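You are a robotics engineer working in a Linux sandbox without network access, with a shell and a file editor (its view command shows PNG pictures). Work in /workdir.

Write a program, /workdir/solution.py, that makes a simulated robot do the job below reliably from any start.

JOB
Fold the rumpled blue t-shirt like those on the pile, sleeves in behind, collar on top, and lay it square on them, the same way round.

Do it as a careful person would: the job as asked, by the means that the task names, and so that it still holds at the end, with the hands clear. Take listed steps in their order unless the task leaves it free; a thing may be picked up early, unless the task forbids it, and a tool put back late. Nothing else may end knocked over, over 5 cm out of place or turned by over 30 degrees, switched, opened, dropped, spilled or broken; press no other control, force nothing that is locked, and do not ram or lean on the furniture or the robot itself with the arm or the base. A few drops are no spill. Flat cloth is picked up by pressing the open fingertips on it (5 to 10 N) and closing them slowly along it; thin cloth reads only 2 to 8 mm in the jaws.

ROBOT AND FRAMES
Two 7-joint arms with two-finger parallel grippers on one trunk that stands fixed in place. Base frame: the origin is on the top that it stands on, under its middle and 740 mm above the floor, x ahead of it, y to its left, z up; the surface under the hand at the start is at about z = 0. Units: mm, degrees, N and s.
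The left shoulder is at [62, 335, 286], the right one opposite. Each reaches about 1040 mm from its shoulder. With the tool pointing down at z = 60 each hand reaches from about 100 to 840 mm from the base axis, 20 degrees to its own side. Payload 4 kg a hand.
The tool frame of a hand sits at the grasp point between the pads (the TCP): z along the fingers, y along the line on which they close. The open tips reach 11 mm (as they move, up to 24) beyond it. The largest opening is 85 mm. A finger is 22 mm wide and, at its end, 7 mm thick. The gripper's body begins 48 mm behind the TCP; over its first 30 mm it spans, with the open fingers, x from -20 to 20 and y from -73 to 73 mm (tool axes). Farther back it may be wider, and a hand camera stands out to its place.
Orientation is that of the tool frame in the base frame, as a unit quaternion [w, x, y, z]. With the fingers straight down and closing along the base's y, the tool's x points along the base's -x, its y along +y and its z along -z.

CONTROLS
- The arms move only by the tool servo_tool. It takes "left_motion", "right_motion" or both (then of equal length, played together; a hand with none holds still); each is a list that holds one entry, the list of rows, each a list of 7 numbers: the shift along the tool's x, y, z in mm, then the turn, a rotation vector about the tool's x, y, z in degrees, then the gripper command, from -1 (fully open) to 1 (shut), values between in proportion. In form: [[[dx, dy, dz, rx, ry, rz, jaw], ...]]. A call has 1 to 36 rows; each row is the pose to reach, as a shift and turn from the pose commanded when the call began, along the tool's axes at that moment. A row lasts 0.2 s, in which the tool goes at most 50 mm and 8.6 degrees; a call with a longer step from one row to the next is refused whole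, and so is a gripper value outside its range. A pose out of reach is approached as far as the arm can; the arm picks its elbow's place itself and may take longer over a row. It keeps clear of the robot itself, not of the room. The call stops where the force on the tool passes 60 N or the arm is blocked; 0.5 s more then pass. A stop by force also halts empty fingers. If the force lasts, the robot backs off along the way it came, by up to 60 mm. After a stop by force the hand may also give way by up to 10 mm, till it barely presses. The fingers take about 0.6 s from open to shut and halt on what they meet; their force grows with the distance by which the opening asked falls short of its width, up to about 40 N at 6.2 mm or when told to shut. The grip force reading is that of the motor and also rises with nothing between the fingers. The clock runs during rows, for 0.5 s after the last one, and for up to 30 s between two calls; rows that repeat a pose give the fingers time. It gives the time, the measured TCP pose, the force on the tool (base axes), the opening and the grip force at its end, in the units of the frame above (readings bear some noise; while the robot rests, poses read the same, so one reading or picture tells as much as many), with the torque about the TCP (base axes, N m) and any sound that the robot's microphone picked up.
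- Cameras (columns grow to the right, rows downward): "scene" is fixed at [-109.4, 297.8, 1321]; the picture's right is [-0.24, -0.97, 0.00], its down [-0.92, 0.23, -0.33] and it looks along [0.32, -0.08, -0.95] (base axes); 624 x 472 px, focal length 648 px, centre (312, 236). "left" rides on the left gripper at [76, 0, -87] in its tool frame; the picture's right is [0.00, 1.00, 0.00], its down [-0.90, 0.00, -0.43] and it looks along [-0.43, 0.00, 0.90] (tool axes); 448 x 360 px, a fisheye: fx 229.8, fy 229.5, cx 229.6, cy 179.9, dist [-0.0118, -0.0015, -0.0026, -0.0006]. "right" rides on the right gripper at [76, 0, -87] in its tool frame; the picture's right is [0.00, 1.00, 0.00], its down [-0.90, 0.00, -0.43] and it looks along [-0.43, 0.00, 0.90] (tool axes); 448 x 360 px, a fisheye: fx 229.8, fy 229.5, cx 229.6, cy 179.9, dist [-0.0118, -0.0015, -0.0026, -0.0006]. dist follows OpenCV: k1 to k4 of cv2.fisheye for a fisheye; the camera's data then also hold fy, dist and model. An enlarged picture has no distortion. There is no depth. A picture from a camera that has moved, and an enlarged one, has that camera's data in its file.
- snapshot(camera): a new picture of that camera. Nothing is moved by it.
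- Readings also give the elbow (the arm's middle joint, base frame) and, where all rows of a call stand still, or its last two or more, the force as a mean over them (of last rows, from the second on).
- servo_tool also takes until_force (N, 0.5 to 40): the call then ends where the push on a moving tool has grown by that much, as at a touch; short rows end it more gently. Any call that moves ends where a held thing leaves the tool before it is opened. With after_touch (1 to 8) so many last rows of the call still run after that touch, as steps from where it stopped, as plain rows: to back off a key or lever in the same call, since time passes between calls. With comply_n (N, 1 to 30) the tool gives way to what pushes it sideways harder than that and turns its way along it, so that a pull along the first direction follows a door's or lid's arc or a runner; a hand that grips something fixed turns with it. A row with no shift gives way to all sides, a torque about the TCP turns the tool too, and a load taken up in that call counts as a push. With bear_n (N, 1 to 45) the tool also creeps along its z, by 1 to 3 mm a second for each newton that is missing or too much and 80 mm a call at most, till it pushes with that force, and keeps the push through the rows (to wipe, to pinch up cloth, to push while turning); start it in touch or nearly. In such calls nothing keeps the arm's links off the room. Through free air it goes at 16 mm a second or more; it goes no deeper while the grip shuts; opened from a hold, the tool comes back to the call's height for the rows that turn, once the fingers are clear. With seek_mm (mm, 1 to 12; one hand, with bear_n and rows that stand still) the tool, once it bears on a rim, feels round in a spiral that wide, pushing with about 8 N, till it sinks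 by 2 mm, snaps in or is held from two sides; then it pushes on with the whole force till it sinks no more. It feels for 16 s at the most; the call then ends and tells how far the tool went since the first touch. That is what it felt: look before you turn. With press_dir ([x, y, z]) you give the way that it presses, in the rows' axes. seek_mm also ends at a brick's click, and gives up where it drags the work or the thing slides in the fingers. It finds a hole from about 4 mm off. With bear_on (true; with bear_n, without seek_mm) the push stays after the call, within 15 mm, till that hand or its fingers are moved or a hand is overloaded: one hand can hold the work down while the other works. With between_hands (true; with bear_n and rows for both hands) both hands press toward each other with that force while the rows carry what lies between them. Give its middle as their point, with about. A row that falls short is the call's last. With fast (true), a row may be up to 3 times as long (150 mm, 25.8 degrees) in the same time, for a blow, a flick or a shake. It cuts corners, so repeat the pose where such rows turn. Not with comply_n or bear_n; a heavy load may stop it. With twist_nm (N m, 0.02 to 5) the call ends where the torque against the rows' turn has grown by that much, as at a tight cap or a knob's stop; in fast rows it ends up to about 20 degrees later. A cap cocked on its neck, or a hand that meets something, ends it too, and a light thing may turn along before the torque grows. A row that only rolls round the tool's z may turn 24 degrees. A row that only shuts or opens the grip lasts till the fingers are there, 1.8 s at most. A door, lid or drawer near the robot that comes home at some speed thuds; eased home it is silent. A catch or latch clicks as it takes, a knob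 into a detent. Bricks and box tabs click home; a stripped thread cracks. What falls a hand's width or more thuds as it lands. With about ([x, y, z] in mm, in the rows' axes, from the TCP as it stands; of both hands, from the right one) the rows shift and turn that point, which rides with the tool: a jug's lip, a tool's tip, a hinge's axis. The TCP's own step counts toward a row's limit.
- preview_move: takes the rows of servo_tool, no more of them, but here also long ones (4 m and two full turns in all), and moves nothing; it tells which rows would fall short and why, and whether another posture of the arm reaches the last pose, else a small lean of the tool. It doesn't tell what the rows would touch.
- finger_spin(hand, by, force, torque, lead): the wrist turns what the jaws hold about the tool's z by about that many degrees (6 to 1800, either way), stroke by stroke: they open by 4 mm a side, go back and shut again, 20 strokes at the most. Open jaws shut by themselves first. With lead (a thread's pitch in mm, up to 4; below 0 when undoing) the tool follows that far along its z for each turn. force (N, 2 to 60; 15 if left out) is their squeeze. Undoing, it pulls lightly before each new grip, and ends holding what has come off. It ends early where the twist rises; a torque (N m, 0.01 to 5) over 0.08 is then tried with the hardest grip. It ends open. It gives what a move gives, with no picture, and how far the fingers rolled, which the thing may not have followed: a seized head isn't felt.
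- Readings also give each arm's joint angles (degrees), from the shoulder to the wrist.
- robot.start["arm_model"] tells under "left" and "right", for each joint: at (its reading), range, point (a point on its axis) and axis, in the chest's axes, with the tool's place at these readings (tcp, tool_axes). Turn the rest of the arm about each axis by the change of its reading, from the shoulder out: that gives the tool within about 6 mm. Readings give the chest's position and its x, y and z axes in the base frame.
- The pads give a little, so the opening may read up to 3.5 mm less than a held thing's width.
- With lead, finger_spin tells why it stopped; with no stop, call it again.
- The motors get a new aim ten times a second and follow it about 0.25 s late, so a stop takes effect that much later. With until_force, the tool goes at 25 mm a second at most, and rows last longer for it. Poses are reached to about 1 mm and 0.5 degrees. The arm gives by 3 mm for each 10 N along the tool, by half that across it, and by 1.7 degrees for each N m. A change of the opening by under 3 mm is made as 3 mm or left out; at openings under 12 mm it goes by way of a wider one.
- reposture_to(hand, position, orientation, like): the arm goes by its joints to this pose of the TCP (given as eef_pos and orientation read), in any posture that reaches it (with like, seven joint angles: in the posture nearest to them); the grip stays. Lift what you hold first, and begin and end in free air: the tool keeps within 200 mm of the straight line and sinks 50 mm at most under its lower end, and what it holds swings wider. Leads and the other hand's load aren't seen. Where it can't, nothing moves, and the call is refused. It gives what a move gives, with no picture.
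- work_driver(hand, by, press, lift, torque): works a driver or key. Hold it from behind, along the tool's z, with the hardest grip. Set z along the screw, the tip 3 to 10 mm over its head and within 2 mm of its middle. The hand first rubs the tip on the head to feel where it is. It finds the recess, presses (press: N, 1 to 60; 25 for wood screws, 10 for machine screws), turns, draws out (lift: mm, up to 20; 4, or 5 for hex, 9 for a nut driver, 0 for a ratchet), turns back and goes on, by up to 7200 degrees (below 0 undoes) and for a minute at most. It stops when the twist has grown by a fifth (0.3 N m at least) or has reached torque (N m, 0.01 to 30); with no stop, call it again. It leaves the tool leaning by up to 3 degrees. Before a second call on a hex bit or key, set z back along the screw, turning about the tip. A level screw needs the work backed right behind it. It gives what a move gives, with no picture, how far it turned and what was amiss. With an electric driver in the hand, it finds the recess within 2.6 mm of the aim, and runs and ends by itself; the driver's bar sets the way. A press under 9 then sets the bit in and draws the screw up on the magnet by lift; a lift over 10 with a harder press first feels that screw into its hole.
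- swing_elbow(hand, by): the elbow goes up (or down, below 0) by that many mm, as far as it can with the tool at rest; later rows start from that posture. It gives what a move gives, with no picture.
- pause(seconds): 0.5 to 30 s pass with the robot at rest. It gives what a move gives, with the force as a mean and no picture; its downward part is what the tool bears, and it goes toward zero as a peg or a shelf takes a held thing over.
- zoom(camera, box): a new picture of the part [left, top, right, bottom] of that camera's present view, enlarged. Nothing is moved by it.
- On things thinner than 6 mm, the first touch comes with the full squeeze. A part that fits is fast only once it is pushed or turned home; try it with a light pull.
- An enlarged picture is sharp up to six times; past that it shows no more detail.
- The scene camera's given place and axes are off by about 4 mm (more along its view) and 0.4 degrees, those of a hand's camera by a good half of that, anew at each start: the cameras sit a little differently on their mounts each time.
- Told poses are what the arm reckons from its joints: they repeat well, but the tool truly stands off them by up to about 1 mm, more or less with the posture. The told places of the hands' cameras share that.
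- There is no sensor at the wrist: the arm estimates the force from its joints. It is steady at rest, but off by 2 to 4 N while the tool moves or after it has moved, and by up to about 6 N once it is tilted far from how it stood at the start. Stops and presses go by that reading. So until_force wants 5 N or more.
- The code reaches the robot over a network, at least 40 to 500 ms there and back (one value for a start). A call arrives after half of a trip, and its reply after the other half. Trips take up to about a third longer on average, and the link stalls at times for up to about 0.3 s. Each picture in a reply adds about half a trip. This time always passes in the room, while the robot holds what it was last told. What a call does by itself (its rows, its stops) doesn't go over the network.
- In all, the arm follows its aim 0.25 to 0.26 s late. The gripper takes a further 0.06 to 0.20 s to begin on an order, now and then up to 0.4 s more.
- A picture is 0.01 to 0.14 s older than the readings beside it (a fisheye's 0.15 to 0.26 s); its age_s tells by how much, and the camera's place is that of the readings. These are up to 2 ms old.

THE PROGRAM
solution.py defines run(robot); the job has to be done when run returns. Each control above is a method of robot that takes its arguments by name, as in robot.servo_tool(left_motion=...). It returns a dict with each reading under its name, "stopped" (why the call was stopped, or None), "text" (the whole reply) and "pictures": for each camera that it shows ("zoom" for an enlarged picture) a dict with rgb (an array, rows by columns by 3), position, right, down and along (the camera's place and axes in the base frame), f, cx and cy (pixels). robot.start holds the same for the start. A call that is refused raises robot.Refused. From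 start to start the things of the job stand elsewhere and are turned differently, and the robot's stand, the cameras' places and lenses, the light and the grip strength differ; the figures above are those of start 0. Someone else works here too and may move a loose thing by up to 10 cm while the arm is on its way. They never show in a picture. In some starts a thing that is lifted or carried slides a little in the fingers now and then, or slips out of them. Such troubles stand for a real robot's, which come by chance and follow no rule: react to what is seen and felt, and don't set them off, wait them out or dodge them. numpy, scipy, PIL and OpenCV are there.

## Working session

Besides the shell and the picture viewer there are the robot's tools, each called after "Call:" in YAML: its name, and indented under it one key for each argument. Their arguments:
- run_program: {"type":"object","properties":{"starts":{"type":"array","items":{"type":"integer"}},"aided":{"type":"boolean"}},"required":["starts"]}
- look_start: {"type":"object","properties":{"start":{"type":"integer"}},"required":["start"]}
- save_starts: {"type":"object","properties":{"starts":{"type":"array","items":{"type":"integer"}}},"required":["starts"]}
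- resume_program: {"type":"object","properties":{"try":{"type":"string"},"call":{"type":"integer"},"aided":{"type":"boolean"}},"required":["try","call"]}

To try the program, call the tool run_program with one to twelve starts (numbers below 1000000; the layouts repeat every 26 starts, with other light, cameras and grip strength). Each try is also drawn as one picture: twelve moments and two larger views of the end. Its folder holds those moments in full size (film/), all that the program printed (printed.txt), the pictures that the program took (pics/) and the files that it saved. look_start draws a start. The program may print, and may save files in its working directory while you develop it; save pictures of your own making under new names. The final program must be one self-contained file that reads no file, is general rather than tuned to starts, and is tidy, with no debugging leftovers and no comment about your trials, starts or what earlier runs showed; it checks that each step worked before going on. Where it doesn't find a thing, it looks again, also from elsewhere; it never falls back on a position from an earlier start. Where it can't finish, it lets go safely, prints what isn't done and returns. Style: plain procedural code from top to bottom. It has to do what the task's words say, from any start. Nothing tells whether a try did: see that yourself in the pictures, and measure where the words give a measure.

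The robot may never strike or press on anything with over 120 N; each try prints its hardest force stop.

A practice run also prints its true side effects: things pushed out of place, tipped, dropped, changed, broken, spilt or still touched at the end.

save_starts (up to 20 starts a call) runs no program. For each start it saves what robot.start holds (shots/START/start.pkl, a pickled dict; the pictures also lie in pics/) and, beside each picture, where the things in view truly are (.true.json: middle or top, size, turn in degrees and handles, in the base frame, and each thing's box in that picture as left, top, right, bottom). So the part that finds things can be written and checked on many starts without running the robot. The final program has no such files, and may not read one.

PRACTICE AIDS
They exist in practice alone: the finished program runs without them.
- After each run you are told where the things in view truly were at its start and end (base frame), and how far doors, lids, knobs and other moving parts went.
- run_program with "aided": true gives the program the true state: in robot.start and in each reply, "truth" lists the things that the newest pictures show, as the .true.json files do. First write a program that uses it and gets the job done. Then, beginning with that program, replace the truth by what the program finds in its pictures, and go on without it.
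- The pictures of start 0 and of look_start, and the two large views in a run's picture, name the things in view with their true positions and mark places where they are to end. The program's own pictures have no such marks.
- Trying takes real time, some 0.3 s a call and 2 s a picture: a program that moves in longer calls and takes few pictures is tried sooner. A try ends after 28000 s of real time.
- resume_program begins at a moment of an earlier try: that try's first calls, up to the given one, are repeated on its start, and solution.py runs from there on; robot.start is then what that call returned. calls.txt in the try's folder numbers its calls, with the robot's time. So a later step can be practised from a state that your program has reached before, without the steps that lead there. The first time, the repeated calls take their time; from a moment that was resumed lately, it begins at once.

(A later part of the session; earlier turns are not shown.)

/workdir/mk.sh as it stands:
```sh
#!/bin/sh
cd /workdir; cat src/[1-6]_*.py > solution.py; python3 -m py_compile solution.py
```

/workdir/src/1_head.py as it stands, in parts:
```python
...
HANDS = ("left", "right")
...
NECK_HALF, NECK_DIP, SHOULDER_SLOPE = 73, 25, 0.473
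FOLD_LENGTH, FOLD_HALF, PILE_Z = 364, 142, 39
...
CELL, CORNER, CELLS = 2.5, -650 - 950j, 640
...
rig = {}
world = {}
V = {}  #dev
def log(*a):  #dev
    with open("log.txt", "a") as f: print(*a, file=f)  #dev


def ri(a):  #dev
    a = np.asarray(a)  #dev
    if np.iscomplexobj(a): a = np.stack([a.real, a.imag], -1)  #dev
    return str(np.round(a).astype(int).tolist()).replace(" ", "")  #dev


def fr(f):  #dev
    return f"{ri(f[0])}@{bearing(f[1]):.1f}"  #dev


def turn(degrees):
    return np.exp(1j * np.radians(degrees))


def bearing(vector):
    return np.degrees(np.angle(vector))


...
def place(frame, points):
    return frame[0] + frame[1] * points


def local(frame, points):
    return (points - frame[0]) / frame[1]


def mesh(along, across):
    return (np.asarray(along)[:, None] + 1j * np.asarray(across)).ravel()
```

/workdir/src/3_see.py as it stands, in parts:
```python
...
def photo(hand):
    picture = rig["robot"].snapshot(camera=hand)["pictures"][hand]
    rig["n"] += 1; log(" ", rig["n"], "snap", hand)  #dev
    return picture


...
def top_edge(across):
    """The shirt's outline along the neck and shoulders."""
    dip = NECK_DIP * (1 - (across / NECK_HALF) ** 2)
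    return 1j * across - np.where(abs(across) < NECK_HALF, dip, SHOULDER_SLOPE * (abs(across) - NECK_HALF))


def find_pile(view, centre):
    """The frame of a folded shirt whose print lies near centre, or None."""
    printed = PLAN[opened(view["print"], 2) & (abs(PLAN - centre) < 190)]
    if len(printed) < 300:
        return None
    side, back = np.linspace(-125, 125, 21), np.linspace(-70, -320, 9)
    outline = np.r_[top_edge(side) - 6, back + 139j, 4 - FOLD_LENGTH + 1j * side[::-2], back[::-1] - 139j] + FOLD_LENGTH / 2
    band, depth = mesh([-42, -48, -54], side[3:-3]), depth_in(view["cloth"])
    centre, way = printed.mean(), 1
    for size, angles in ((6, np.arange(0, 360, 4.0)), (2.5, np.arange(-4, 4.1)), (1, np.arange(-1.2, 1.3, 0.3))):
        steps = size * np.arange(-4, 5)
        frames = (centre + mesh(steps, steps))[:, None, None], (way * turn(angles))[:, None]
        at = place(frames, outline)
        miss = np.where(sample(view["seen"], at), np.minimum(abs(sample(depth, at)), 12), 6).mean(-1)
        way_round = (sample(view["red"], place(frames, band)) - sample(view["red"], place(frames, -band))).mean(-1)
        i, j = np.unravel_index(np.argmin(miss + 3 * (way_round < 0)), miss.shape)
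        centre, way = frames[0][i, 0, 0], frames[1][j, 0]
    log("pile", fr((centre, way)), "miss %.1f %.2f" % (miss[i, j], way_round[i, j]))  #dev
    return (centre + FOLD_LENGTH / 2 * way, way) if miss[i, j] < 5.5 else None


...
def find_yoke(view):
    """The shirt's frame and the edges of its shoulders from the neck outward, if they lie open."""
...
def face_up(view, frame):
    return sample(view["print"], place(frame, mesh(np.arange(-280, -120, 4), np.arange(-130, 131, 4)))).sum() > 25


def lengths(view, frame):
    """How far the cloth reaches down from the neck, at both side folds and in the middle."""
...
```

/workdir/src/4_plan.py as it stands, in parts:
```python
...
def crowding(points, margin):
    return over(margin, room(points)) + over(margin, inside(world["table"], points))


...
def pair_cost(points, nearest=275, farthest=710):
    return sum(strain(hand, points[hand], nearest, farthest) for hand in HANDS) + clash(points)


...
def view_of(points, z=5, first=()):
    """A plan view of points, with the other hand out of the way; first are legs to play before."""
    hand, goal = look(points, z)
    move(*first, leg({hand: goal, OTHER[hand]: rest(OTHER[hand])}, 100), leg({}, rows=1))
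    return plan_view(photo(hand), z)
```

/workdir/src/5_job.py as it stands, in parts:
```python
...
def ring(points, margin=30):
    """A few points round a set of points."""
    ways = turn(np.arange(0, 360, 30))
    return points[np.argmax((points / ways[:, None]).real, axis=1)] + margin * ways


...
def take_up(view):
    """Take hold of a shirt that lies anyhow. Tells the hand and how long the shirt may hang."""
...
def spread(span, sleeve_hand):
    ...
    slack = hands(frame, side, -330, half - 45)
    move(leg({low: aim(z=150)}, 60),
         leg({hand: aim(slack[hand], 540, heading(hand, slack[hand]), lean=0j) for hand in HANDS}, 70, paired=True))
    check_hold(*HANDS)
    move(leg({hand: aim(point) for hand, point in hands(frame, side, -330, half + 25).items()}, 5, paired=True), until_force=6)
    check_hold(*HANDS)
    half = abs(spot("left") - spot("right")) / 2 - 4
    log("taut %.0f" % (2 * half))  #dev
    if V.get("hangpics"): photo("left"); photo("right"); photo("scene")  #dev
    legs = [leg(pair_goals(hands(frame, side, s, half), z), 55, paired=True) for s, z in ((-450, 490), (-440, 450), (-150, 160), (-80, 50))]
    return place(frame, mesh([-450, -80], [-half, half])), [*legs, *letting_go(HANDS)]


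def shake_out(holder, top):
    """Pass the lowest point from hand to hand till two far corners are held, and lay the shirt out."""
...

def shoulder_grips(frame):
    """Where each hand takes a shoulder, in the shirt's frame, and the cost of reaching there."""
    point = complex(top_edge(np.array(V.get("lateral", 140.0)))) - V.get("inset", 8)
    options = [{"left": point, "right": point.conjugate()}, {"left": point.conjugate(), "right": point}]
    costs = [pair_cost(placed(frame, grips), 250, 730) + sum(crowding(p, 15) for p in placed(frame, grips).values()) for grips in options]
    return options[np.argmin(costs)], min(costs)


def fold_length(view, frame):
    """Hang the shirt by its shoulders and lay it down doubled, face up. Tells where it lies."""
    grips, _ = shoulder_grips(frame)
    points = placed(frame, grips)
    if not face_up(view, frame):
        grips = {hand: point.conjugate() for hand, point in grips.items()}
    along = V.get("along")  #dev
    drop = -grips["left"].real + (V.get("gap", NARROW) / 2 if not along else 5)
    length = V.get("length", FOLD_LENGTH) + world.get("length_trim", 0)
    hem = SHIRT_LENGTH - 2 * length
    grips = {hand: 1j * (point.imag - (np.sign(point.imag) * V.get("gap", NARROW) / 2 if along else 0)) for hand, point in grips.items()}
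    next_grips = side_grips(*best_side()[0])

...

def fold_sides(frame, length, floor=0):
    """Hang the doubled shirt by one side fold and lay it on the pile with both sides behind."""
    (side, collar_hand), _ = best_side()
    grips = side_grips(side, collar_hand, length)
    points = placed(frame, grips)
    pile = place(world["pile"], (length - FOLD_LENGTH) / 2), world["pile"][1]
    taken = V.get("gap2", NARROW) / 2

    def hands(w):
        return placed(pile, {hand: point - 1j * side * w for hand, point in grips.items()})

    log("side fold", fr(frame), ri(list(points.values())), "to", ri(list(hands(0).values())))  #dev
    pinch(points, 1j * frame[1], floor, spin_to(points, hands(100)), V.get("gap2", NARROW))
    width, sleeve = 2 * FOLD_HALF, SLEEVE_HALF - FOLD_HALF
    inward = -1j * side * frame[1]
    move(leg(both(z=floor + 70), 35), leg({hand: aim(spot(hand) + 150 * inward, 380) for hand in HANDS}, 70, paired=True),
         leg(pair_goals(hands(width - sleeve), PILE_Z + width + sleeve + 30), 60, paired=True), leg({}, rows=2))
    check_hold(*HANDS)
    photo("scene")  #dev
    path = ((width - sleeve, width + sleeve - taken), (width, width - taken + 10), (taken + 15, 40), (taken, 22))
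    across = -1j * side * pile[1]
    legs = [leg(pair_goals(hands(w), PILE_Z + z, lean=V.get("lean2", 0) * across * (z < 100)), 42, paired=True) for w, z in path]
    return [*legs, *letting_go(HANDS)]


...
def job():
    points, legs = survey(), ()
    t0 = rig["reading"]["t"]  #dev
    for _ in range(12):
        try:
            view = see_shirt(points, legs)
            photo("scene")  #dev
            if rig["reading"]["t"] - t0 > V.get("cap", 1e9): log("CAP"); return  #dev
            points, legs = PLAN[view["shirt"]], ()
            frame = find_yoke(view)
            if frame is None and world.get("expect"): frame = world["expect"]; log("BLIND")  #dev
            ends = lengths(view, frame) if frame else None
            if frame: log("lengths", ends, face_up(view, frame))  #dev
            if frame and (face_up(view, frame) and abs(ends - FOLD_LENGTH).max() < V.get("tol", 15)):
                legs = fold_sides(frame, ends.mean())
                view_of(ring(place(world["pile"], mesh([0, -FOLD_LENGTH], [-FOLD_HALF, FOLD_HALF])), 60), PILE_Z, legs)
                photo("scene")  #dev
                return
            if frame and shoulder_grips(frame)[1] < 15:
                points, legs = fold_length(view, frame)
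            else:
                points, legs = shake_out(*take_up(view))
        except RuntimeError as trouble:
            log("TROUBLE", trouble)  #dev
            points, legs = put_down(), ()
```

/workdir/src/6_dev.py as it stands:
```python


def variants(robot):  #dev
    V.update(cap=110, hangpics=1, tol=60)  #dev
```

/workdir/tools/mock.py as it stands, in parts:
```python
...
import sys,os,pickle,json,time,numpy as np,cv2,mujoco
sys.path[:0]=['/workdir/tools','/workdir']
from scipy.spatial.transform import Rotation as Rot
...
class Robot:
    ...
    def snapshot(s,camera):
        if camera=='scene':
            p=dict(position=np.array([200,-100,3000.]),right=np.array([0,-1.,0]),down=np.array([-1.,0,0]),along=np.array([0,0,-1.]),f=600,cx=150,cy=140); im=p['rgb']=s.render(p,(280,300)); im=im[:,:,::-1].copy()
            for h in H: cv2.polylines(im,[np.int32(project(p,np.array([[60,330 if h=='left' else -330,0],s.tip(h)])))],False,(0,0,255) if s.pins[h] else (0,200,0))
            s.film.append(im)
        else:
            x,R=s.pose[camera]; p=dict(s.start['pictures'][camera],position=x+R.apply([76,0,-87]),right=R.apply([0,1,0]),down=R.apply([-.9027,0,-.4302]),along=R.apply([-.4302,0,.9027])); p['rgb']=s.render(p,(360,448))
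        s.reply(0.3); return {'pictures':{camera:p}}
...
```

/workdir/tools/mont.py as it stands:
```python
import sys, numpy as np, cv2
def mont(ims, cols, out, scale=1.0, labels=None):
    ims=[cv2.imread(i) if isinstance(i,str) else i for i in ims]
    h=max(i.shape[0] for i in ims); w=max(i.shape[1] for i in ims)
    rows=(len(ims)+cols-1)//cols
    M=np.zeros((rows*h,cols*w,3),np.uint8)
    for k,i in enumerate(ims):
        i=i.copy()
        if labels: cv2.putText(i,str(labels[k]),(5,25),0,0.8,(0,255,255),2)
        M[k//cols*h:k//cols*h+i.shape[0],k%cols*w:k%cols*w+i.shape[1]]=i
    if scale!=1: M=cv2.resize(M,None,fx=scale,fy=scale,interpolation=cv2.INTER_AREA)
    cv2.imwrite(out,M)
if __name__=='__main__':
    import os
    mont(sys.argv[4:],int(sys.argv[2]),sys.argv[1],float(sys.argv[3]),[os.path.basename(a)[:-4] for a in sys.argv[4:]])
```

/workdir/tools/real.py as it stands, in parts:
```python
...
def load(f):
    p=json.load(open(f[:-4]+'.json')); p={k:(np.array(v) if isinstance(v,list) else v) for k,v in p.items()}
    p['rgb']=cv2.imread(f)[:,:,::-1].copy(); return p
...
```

View /workdir/view/a.png

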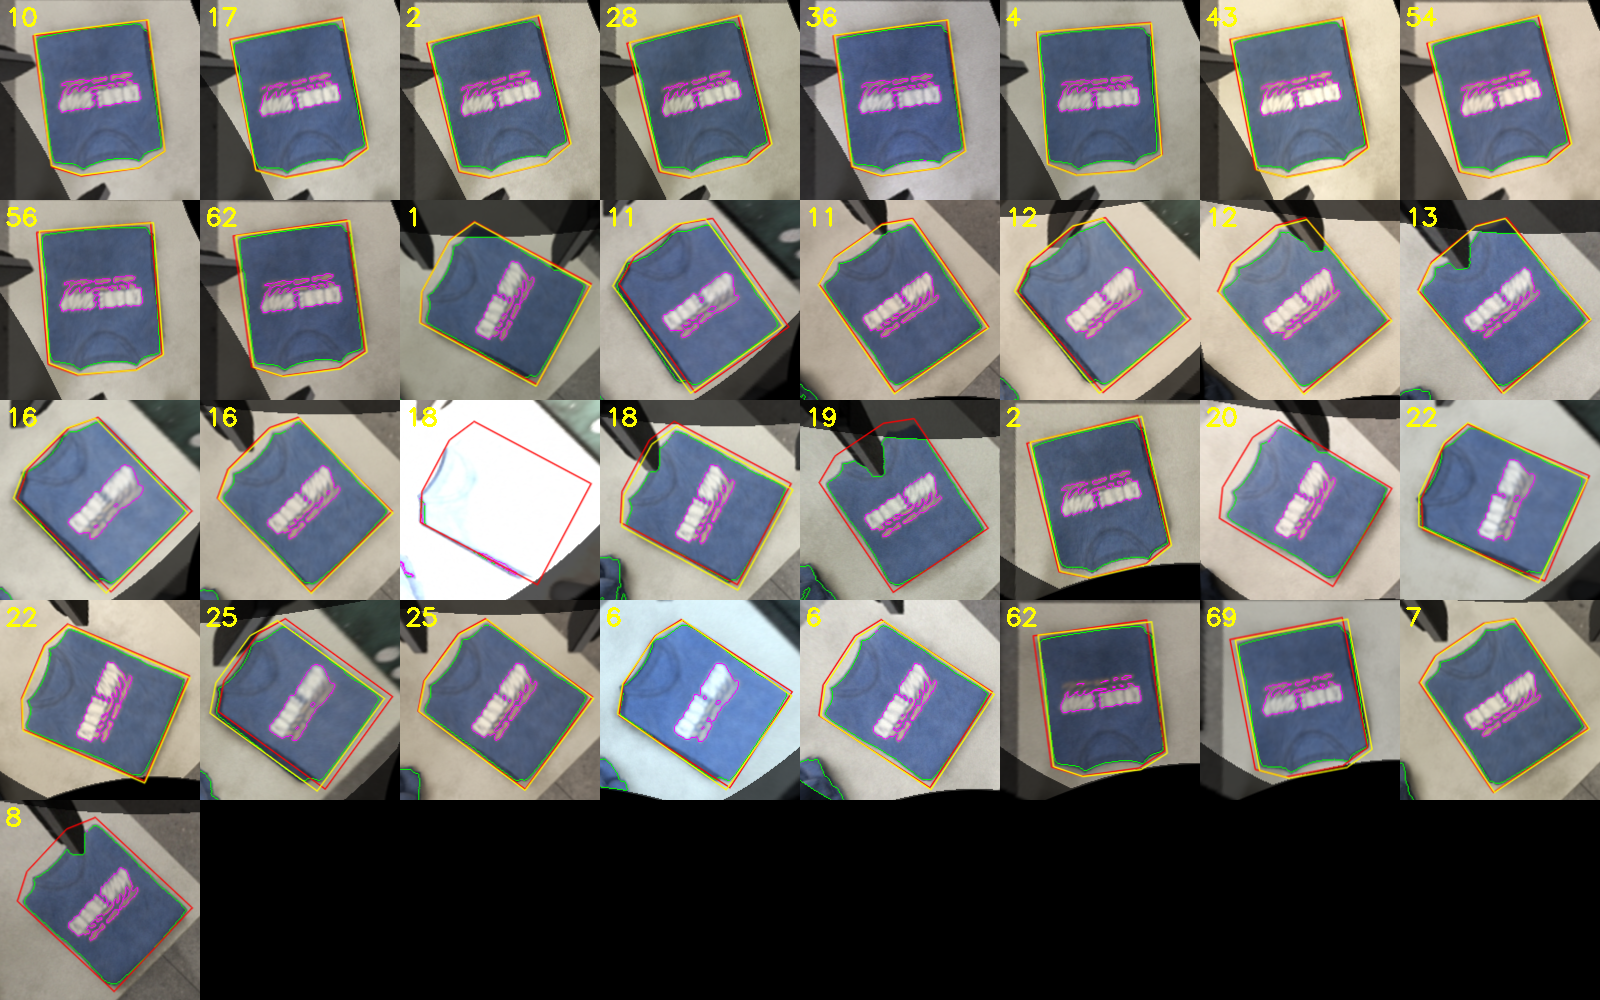

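```bash
cd /workdir; python3 - <<'E'
import glob,cv2,numpy as np,sys
sys.path.insert(0,'tools'); from mont import mont
R=[]
for f in glob.glob('shots/*/pics/*.png')+glob.glob('runs/*/pics/*.png'):
    im=cv2.imread(f); R.append(((im.min(2)>245).mean(),np.percentile(im[...,1],90),f))
R.sort(reverse=True); print(len(R)); 
for r in R[:8]: print(round(r[0],2),r[1:])
R2=sorted(R,key=lambda r:r[1])
for r in R2[:6]: print(round(r[0],2),r[1:])
mont([cv2.resize(cv2.imread(r[2]),(448,360)) for r in R[:4]+R2[:4]],4,'view/a.png',0.8)
E
```

```text
276
0.62 (np.float64(255.0), 'shots/18/pics/000_left.png')
0.0 (np.float64(197.0), 'shots/9/pics/000_scene.png')
0.0 (np.float64(180.0), 'shots/20/pics/000_scene.png')
0.0 (np.float64(209.0), 'runs/005_start10/pics/010_left.png')
0.0 (np.float64(159.0), 'shots/54/pics/000_scene.png')
0.0 (np.float64(159.0), 'runs/007_start54/pics/000_scene.png')
0.0 (np.float64(212.0), 'runs/007_start36/pics/019_right.png')
0.0 (np.float64(200.0), 'runs/005_start10/pics/013_left.png')
0.0 (np.float64(133.0), 'runs/007_start43/pics/027_scene.png')
0.0 (np.float64(140.0), 'runs/007_start30/pics/037_scene.png')
0.0 (np.float64(141.0), 'runs/007_start62/pics/038_scene.png')
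0.0 (np.float64(142.0), 'shots/43/pics/000_scene.png')
0.0 (np.float64(142.0), 'runs/007_start43/pics/030_scene.png')
0.0 (np.float64(142.0), 'runs/007_start43/pics/000_scene.png')
```

View /workdir/view/a.png

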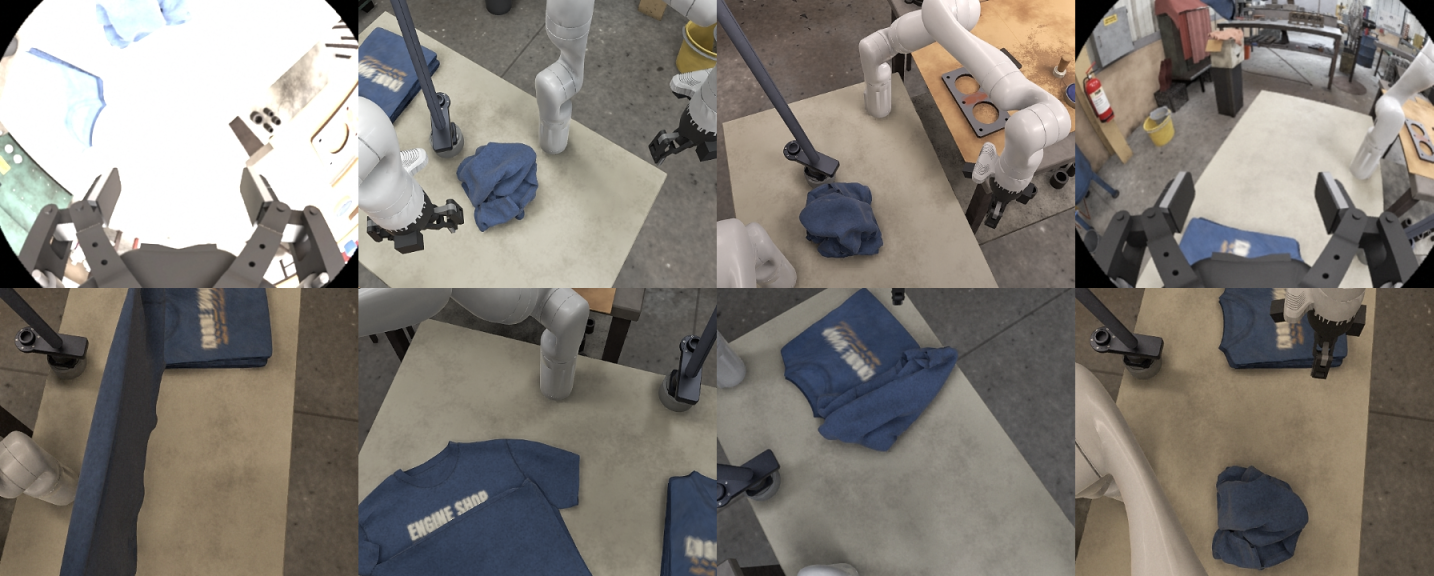

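```bash
cd /workdir; python3 - <<'E'
s=open('src/3_see.py').read()
s=s.replace('''    picture = rig["robot"].snapshot(camera=hand)["pictures"][hand]
    rig["n"] += 1; log(" ", rig["n"], "snap", hand)  #dev
    return picture
''','''    """A picture from a hand's camera, taken again if it is badly exposed."""
    for _ in range(4):
        picture = rig["robot"].snapshot(camera=hand)["pictures"][hand]
        rig["n"] += 1; log(" ", rig["n"], "snap", hand)  #dev
        if (picture["rgb"].min(2) > 245).mean() < 0.15 and np.percentile(picture["rgb"], 90) > 70:
            break
    return picture
''')
s=s.replace("miss + 3 * (way_round < 0)","miss - 15 * np.minimum(way_round, 0.15)").replace("if miss[i, j] < 5.5 else None","if miss[i, j] < 6 and way_round[i, j] > 0.08 else None")
open('src/3_see.py','w').write(s)
s=open('src/5_job.py').read()
a=s.index('def shoulder_grips'); b=s.index('    if not face_up(view, frame):')
s=s[:a]+'''def shoulder_grips(frame, edges):
    """Where each hand takes a shoulder, on the table and in the shirt's frame, and the cost of reaching there."""
    across, inset = V.get("lateral", 140.0), V.get("inset", 8)
    point = complex(top_edge(np.array(across)))
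    on_table = edges[:, int(abs(point - 1j * NECK_HALF) / CELL)] - inset * frame[1]
    options = [(dict(zip(hands, on_table)), dict(zip(hands, (point.conjugate() - inset, point - inset)))) for hands in (HANDS, HANDS[::-1])]
    costs = [pair_cost(points, 250, 730) + crowding(on_table, 15).sum() for points, _ in options]
    log("shoulders cost", ri(costs))  #dev
    return (*options[np.argmin(costs)], min(costs))


def fold_length(view, frame, points, grips):
    """Hang the shirt by its shoulders and lay it down doubled, face up. Tells where it lies."""
'''+s[b:]
s=s.replace('''    photo("scene")  #dev
    path = ((hem''','''    photo("scene"); world["expect"] = goal  #dev
    path = ((hem''')
a=s.index('            frame = find_yoke(view)'); b=s.index('        except RuntimeError as trouble')
s=s[:a]+'''            frame, edges = find_yoke(view)
            expect = world.pop("expect", None)  #dev
            if expect: log("expected", fr(expect), "got", frame and (ri(local(expect, frame[0])), round(bearing(frame[1] / expect[1]), 1)), lengths(view, expect))  #dev
            if frame is None and expect: frame = expect; log("BLIND")  #dev
            ends = lengths(view, frame) if frame else None
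            if frame: log("lengths", ends, face_up(view, frame))  #dev
            if frame and expect and face_up(view, frame) and abs(ends - FOLD_LENGTH).max() < V.get("tol", 15):
                legs = fold_sides(squared(frame, ends), ends.mean())
                view_of(ring(place(world["pile"], mesh([0, -FOLD_LENGTH], [-FOLD_HALF, FOLD_HALF])), 60), PILE_Z, legs)
                photo("scene")  #dev
                return
            points_, grips, cost = shoulder_grips(frame, edges) if edges is not None else (0, 0, 99)
            if cost < V.get("reach", 25):
                points, legs = fold_length(view, frame, points_, grips)
            else:
                points, legs = shake_out(*take_up(view))
'''+s[b:]
s=s.replace('''def fold_sides(''','''def squared(frame, ends):
    """The shirt's frame, turned to stand square on the fold at its lower end."""
    return frame[0], frame[1] * turn(np.clip(np.degrees((ends[2] - ends[0]) / (2 * FOLD_HALF - 20)), -4, 4))


def fold_sides(''')
open('src/5_job.py','w').write(s)
E
./mk.sh; OMP_NUM_THREADS=1 IDEAL=1 timeout 550 python3 tools/mock.py 1 7 8 11 12 13 22 25 2 4 10 17
```

```text
1 t=143.5 real=23 along 276 418 across 357 393 spread 2 L1 2 L2 0 trouble 0 {'off table': -28, 'arms': 126}
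7 t=148.0 real=24 along -27 168 across -37 424 spread 2 L1 2 L2 0 trouble 0 {'off table': -30}
8 t=152.8 real=25 along 76 342 across 379 428 spread 2 L1 2 L2 0 trouble 0 {'overstretch': 65, 'off table': -39}
11 t=138.2 real=24 along 32 131 across -21 449 spread 2 L1 1 L2 0 trouble 0 {'overstretch': 45, 'off table': -44}
12 t=152.3 real=24 along -79 219 across 369 435 spread 2 L1 2 L2 0 trouble 0 {'overstretch': 67, 'ik right': -17, 'arms': 127}
13 t=169.8 real=24 along -89 76 across -22 424 spread 2 L1 1 L2 1 trouble 1 {'mast left': 20, 'arms': 5, 'overstretch': 108}
22 t=166.0 real=21 along -2 255 across 0 406 spread 3 L1 0 L2 0 trouble 0 {'off table': -27, 'overstretch': 25}
25 t=171.4 real=21 along -30 345 across -76 175 spread 3 L1 1 L2 0 trouble 0 {'off table': -32, 'mast right': 68}
2 t=115.3 real=13 along -126 30 across 14 20 spread 1 L1 1 L2 1 trouble 0 {'overstretch': 40, 'arms': 39}
4 t=162.9 real=20 along -62 24 across -172 299 spread 3 L1 1 L2 0 trouble 0 {'overstretch': 26, 'off table': -60}
10 t=102.4 real=11 along -133 53 across -10 39 spread 1 L1 1 L2 1 trouble 0 {'off table': -81}
17 t=145.8 real=18 along -180 33 across 170 630 spread 3 L1 0 L2 0 trouble 0 {'off table': -27}
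```

```bash
cd /workdir; for i in 1 2 10 13 22 17; do echo "== $i"; grep -v '^  [0-9]' /tmp/mock/$i/log.txt | cut -c1-150 | head -42 | tail -n +3; done; python3 tools/mont.py view/a.png 1 0.7 /tmp/mock/{1,2,10,13}/film.png
```

```text
== 1
yoke [176,11]@84.9 miss 8.5 next 10.3 filled 0.86 dip 1 chord 147 [[-22,-145],[-16,145]] [-167,-83]
heap right [169,-88]
   MOCK grip right [[148.0, 574.0]]
trail right [214,72]@-72.0 cost 76
tail top 430 tail 415
tail top 680 tail 296
tip [183,10] hang 646
   MOCK grip left [[-325.0, 168.0], [-66.0, 31.0]]
spread [338,-378]@-121.5 -1 cost 16
   OFF left [28,-17,0] 0.9 []
   OFF right [-27,17,1] 3.7 []
taut 602
   MOCK WARN {'off table': -28}
yoke [713,-178]@18.4 miss 5.1 next 6.7 filled 1.00 dip 19 chord 139 [[-20,-138],[-33,136]] [-179,63]
lengths [150 153 519] True
shoulders cost [506,0]
side (1, 'left') cost 0
length fold [713,-178]@18.4 up to [466,114]@40.0 cost 31
   MOCK grip left [[138.0, 31.0]]
   MOCK grip right [[-138.0, 31.0]]
yoke [534,-52]@-28.7 miss 7.3 next 8.8 filled 0.86 dip 19 chord 154 [[7,-152],[-70,99]] [-120,-118]
expected [466,114]@40.0 got None [330 209 264]
BLIND
lengths [330 209 264] True
corner right [558,15]
   MOCK grip right [[-245.0, 660.0]]
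trail right [300,150]@-92.5 cost 79
tail top 780 tail 371
tip [389,169] hang 821
   MOCK grip left [[330.0, 222.0]]
spread [652,-424]@-28.5 1 cost 182
   OFF left [-29,-52,0] 2.4 []
   OFF right [28,53,0] 2.7 []
taut 722
yoke [439,-55]@113.1 miss 3.0 next 7.5 filled 1.00 dip 22 chord 147 [[-31,-141],[-32,141]] [-192,-67]
lengths [325 155 196] True
shoulders cost [0,160]
side (1, 'left') cost 0
length fold [439,-55]@113.1 up to [160,70]@142.5 cost 46
   MOCK WARN {'arms': 126}
== 2
yoke [415,-498]@-45.0 miss 10.5 next 10.9 filled 0.96 dip -2 chord 144 [[-59,-118],[-4,147]] [-148,93]
heap right [344,-415]
   MOCK grip right [[-99.0, 203.0]]
trail right [384,-114]@-103.0 cost 105
tail top 430 tail 397
tip [575,-102] hang 497
   MOCK grip left [[330.0, 222.0]]
trail left [422,-244]@141.0 cost 119
tail top 780 tail 372
tip [491,-200] hang 822
   MOCK grip right [[-330.0, 222.0]]
spread [156,-436]@-165.0 -1 cost 121
   MOCK WARN {'overstretch': 40}
   OFF left [17,-62,0] 2.0 []
   OFF right [-16,61,1] 6.3 []
taut 713
   MOCK WARN {'overstretch': 42}
yoke [449,-128]@53.1 miss 2.2 next 7.7 filled 1.00 dip 20 chord 150 [[-30,-144],[-31,142]] 0
lengths [519 452 353] False
shoulders cost [142,0]
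side (1, 'left') cost 104
length fold [449,-128]@53.1 down to [296,-10]@121.0 cost 281
   MOCK grip left [[-138.0, 31.0]]
   MOCK grip right [[138.0, 31.0]]
yoke [471,-291]@-60.8 miss 8.9 next 9.2 filled 1.00 dip 0 chord 147 [[-1,-148],[4,148]] [-103,-9]
expected [296,-10]@121.0 got None [338 332 328]
BLIND
lengths [338 332 328] True
side (1, 'left') cost 104
side fold [296,-10]@118.8 [[188,-108],[322,-352]] to [[276,-2],[548,62]]
   MOCK WARN {'arms': 130}
   MOCK grip left [[182.0, 574.0]]
   MOCK grip right [[148.0, 288.0], [330.0, 222.0]]
   MOCK WARN {'arms': 39}
== 10
yoke [287,-458]@-96.7 miss 9.4 next 10.2 filled 0.86 dip 15 chord 151 [[-28,-140],[13,146]] 0
corner right [568,-362]
   MOCK grip right [[245.0, 628.0]]
trail right [378,-104]@-101.5 cost 104
tail top 780 tail 365
tip [372,-82] hang 815
   MOCK grip left [[-138.0, 31.0]]
spread [200,0]@180.0 -1 cost 123
   OFF left [0,-44,0] 1.7 []
   OFF right [0,44,0] 1.7 []
taut 747
   MOCK WARN {'off table': -81}
yoke [563,-222]@-38.8 miss 1.8 next 7.8 filled 1.00 dip 21 chord 146 [[-29,-142],[-32,140]] 0
lengths [352 345 221] False
shoulders cost [338,0]
side (1, 'left') cost 70
length fold [563,-222]@-38.8 down to [282,4]@123.5 cost 261
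   MOCK grip left [[-138.0, 31.0]]
   MOCK grip right [[138.0, 31.0]]
yoke [374,-331]@-50.7 miss 9.3 next 9.6 filled 1.00 dip 7 chord 146 [[-1,-148],[8,147]] [-78,123]
expected [282,4]@123.5 got None [322 325 327]
BLIND
lengths [322 325 327] True
side (1, 'left') cost 70
side fold [282,4]@124.6 [[175,-91],[338,-327]] to [[244,12],[528,50]]
   MOCK grip left [[132.0, 603.0]]
   MOCK grip right [[132.0, 260.0]]
== 13
yoke [237,-159]@-27.4 miss 13.1 next 13.5 filled 0.84 dip -2 chord 146 [[-60,-110],[-46,127]] [-195,107]
heap right [147,-95]
   MOCK grip right [[-116.0, 460.0]]
trail right [214,72]@-72.0 cost 76
tail top 430 tail 359
tip [157,67] hang 459
   MOCK grip left [[33.0, 88.0]]
trail left [214,-72]@72.0 cost 75
tail top 780 tail 280
tip [333,-39] hang 730
   MOCK grip right [[-140.0, 660.0]]
spread [670,-410]@-23.5 1 cost 74
   OFF left [-26,-59,0] 2.7 []
   OFF right [25,59,0] 2.8 []
taut 621
yoke [425,-61]@118.3 miss 2.3 next 7.9 filled 1.00 dip 21 chord 150 [[-32,-143],[-31,143]] 0
lengths [185 150 150] False
shoulders cost [0,177]
side (1, 'left') cost 0
length fold [425,-61]@118.3 down to [474,120]@36.5 cost 59
   MOCK grip left [[138.0, 31.0]]
   MOCK grip right [[-138.0, 31.0]]
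   MOCK WARN {'mast left': 23}
yoke [444,112]@41.4 miss 6.9 next 8.6 filled 1.00 dip 13 chord 145 [[11,-146],[-13,145]] [-196,12]
expected [474,120]@36.5 got None [322 327 329]
BLIND
lengths [322 327 329] True
side (1, 'left') cost 0
side fold [474,120]@38.0 [[371,220],[145,43]] to [[533,-158],[313,-342]]
   MOCK WARN {'arms': 6}
   MOCK grip right [[132.0, 317.0]]
   MOCK WARN {'arms': 38}
TROUBLE the left hand has lost the shirt
   MOCK WARN {'arms': 5}
   MOCK WARN {'arms': 10}
   MOCK WARN {'arms': 60}
yoke [234,15]@128.1 miss 10.4 next 11.1 filled 0.81 dip 7 chord 129 [[0,-139],[-69,85]] 0
corner right [330,-200]
   MOCK grip right [[-267.0, 284.0], [252.0, 104.0]]
trail right [214,72]@-72.0 cost 80
== 22
yoke [35,36]@149.2 miss 9.6 next 10.8 filled 0.99 dip 7 chord 135 [[-58,-113],[-27,135]] 0
heap right [154,-17]
   MOCK grip right [[33.0, 317.0]]
trail right [254,96]@-79.5 cost 76
tail top 430 tail 332
tip [243,78] hang 432
   MOCK grip left [[245.0, 660.0], [-349.0, 189.0]]
trail left [214,-72]@72.0 cost 75
tail top 780 tail 151
tail top 621 tail 340
tip [175,-51] hang 631
   MOCK grip right [[198.0, 88.0], [138.0, 31.0]]
trail right [254,88]@-79.5 cost 76
tail top 780 tail 281
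tip [268,29] hang 731
   MOCK grip left [[-210.0, 660.0]]
spread [676,-424]@-25.0 1 cost 108
   OFF left [-10,-21,0] 0.9 []
   OFF right [10,21,0] 0.9 []
taut 706
yoke [581,-33]@91.9 miss 9.2 next 10.5 filled 1.00 dip 0 chord 142 [[-30,-138],[-47,127]] [-152,-27]
corner right [495,-702]
   MOCK grip right [[175.0, 660.0], [244.0, 596.0]]
trail right [288,134]@-88.5 cost 97
tail top 780 tail 317
tip [328,107] hang 767
   MOCK grip left [[-325.0, 168.0]]
spread [268,-292]@-142.5 -1 cost 122
   OFF left [21,-26,0] 1.8 []
   OFF right [-19,25,1] 3.3 []
taut 724
   MOCK WARN {'off table': -27}
yoke [260,4]@89.0 miss 8.2 next 9.1 filled 0.88 dip -1 chord 146 [[-1,-148],[2,148]] [-142,-258]
corner right [682,-170]
   MOCK grip right [[73.0, 0.0]]
trail right [300,150]@-92.5 cost 86
tail top 780 tail 346
tip [274,149] hang 796
   MOCK grip left [[245.0, 660.0]]
spread [264,-298]@-143.5 -1 cost 123
== 17
yoke [452,-239]@58.1 miss 9.5 next 11.5 filled 0.77 dip 18 chord 142 [[-54,-106],[-43,130]] 0
heap right [382,-343]
   MOCK grip right [[182.0, 117.0]]
trail right [374,-100]@-100.5 cost 101
tail top 430 tail 392
tip [346,-47] hang 492
   MOCK grip left [[-16.0, 631.0], [-325.0, 168.0]]
trail left [356,-282]@62.0 cost 120
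tail top 780 tail 194
tip [411,-140] hang 644
   MOCK grip right [[198.0, 88.0]]
spread [684,-350]@-15.0 1 cost 104
   OFF left [-17,-62,0] 2.5 []
   OFF right [16,62,0] 2.9 []
taut 535
yoke [276,-470]@-157.1 miss 2.2 next 3.0 filled 1.00 dip 21 chord 148 [[-29,-142],[-33,141]] 0
lengths [461 405 350] False
shoulders cost [67,454]
corner right [572,-698]
   MOCK grip right [[-325.0, 168.0]]
trail right [374,-100]@-100.5 cost 113
   MOCK WARN {'off table': -27}
tail top 780 tail 335
tip [495,-133] hang 785
   MOCK grip left [[245.0, 628.0]]
spread [684,-224]@-9.0 1 cost 139
   OFF left [-7,-45,0] 1.9 []
   OFF right [7,46,0] 2.0 []
taut 713
yoke [493,-453]@-138.0 miss 7.9 next 8.1 filled 0.99 dip -0 chord 147 [[0,-148],[0,148]] 0
corner right [605,-560]
   MOCK grip right [[-210.0, 660.0], [-244.0, 596.0]]
trail right [374,-100]@-100.5 cost 109
tail top 780 tail 378
tip [496,-92] hang 828
   MOCK grip left [[349.0, 189.0]]
spread [690,-178]@-7.5 1 cost 128
   OFF left [-8,-59,0] 2.7 []
   OFF right [7,59,0] 2.7 []
taut 728
```

View /workdir/view/a.png

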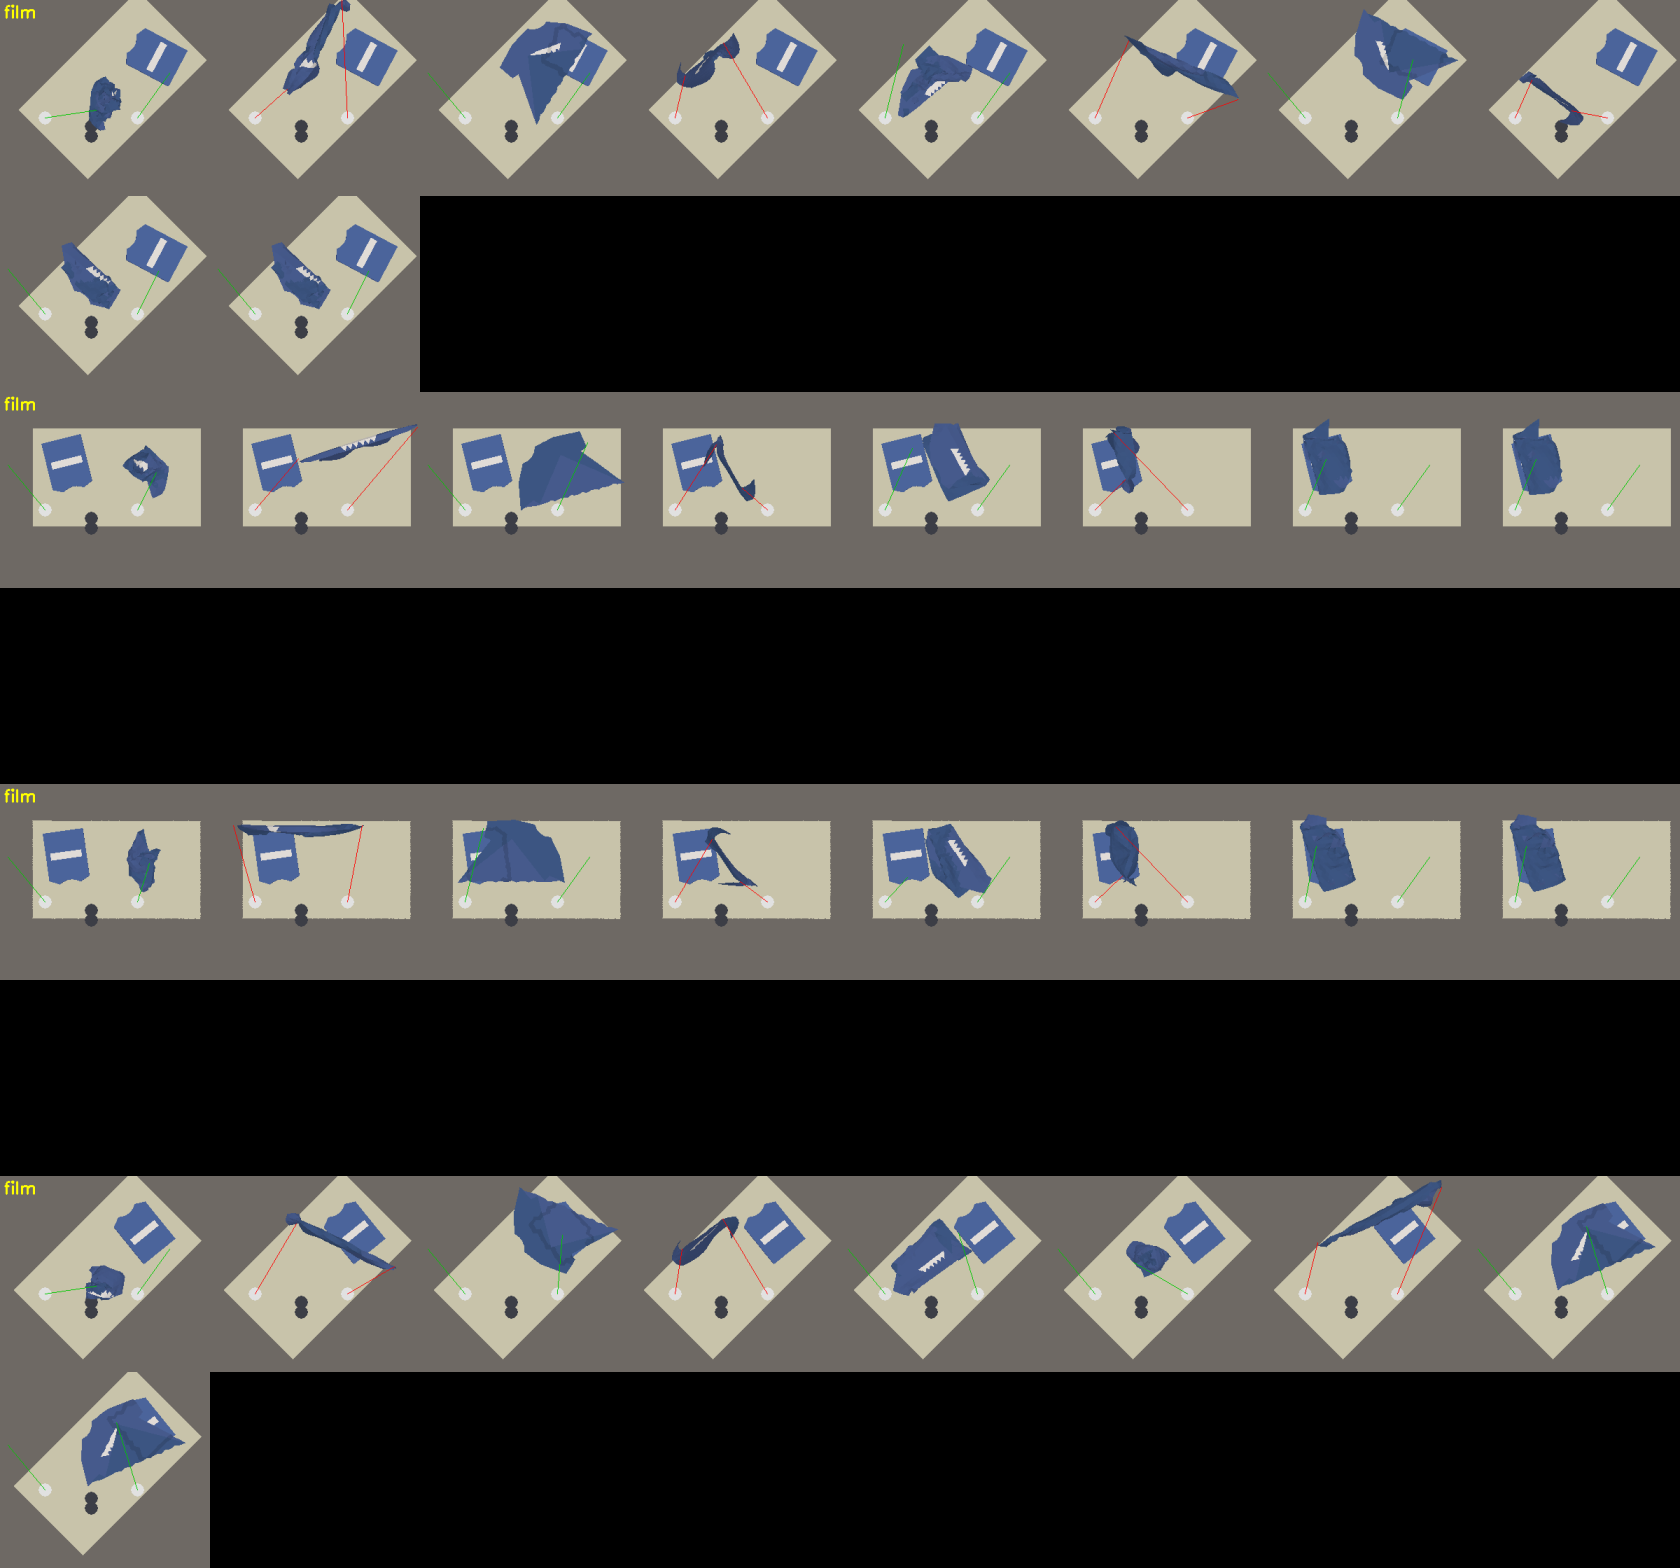

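```bash
cd /workdir; cat > tools/lanes.py <<'E'
# writes src/6_dev.py from a dict start -> variant
import pickle,sys
def write(base,lanes):
    T={}
    for i,v in lanes.items():
        p=pickle.load(open(f'/workdir/shots/{i}/start.pkl','rb'))['pictures']['scene']['position']; T[(round(float(p[0])),round(float(p[1])))]=v
    assert len(T)==len(lanes)
    open('/workdir/src/6_dev.py','w').write(f'''

def variants(robot):  #dev
    V.update({base!r})  #dev
    p = robot.start["pictures"]["scene"]["position"]  #dev
    V.update({T!r}.get((round(float(p[0])), round(float(p[1]))), {{}})); log(V)  #dev
''')
E
python3 - <<'E'
import sys; sys.path.insert(0,'/workdir/tools'); from lanes import write
write(dict(hangpics=1,tol=70,shake=2100,l1=3000),{
1:dict(lateral=140.),7:dict(lateral=140.,along=1,inset=14,gap2=70),8:dict(lateral=170.,gap2=70),11:dict(lateral=110.,lean2=25),
12:dict(lateral=140.,lean1=35,lean2=25),13:dict(lateral=170.,lean1=35,gap=36),22:dict(lateral=85.,gap=36),25:dict(lateral=140.,gap=36,inset=4,gap2=36),
2:dict(lateral=140.,lean1=35,gap=36,inset=4),4:dict(lateral=110.,lean1=35,gap2=70,lean2=25),10:dict(lateral=170.,along=1,inset=14),17:dict(lateral=140.)})
s=open('/workdir/src/5_job.py').read()
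s=s.replace('''            if rig["reading"]["t"] - t0 > V.get("cap", 1e9): log("CAP"); return  #dev
''','').replace('''    t0 = rig["reading"]["t"]  #dev
''','')
s=s.replace('''            if cost < V.get("reach", 25):
''','''            if time.time() - rig["t0"] > V.get("l1" if cost < V.get("reach", 25) else "shake", 1e9): log("CAP"); return  #dev
            if cost < V.get("reach", 25):
''')
s=s.replace('V.get("reach", 25)','V.get("reach", 70)')
open('/workdir/src/5_job.py','w').write(s)
E
./mk.sh; OMP_NUM_THREADS=1 IDEAL=1 timeout 550 python3 tools/mock.py 7 10 12 4; head -1 /tmp/mock/7/log.txt
```

```text
7 t=183.7 real=25 along 43 10 across -47 53 spread 2 L1 2 L2 1 trouble 0 {'overstretch': 51, 'arms': 15}
10 t=371.8 real=48 along 131 -47 across 61 519 spread 6 L1 3 L2 3 trouble 3 {'off table': -81, 'mast left': 26, 'overstretch': 69}
12 t=402.4 real=53 along -48 80 across 85 109 spread 5 L1 6 L2 1 trouble 0 {'overstretch': 54, 'ik right': -45, 'arms': 127, 'ik left': -560, 'mast right': 11, 'mast left': 16}
4 t=452.3 real=64 along -3 -152 across 288 676 spread 10 L1 2 L2 0 trouble 0 {'overstretch': 26, 'off table': -78, 'mast left': 15, 'ik left': -256, 'ik right': -43}
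{'hangpics': 1, 'tol': 70, 'shake': 2100, 'l1': 3000, 'lateral': 140.0, 'along': 1, 'inset': 14, 'gap2': 70}
```

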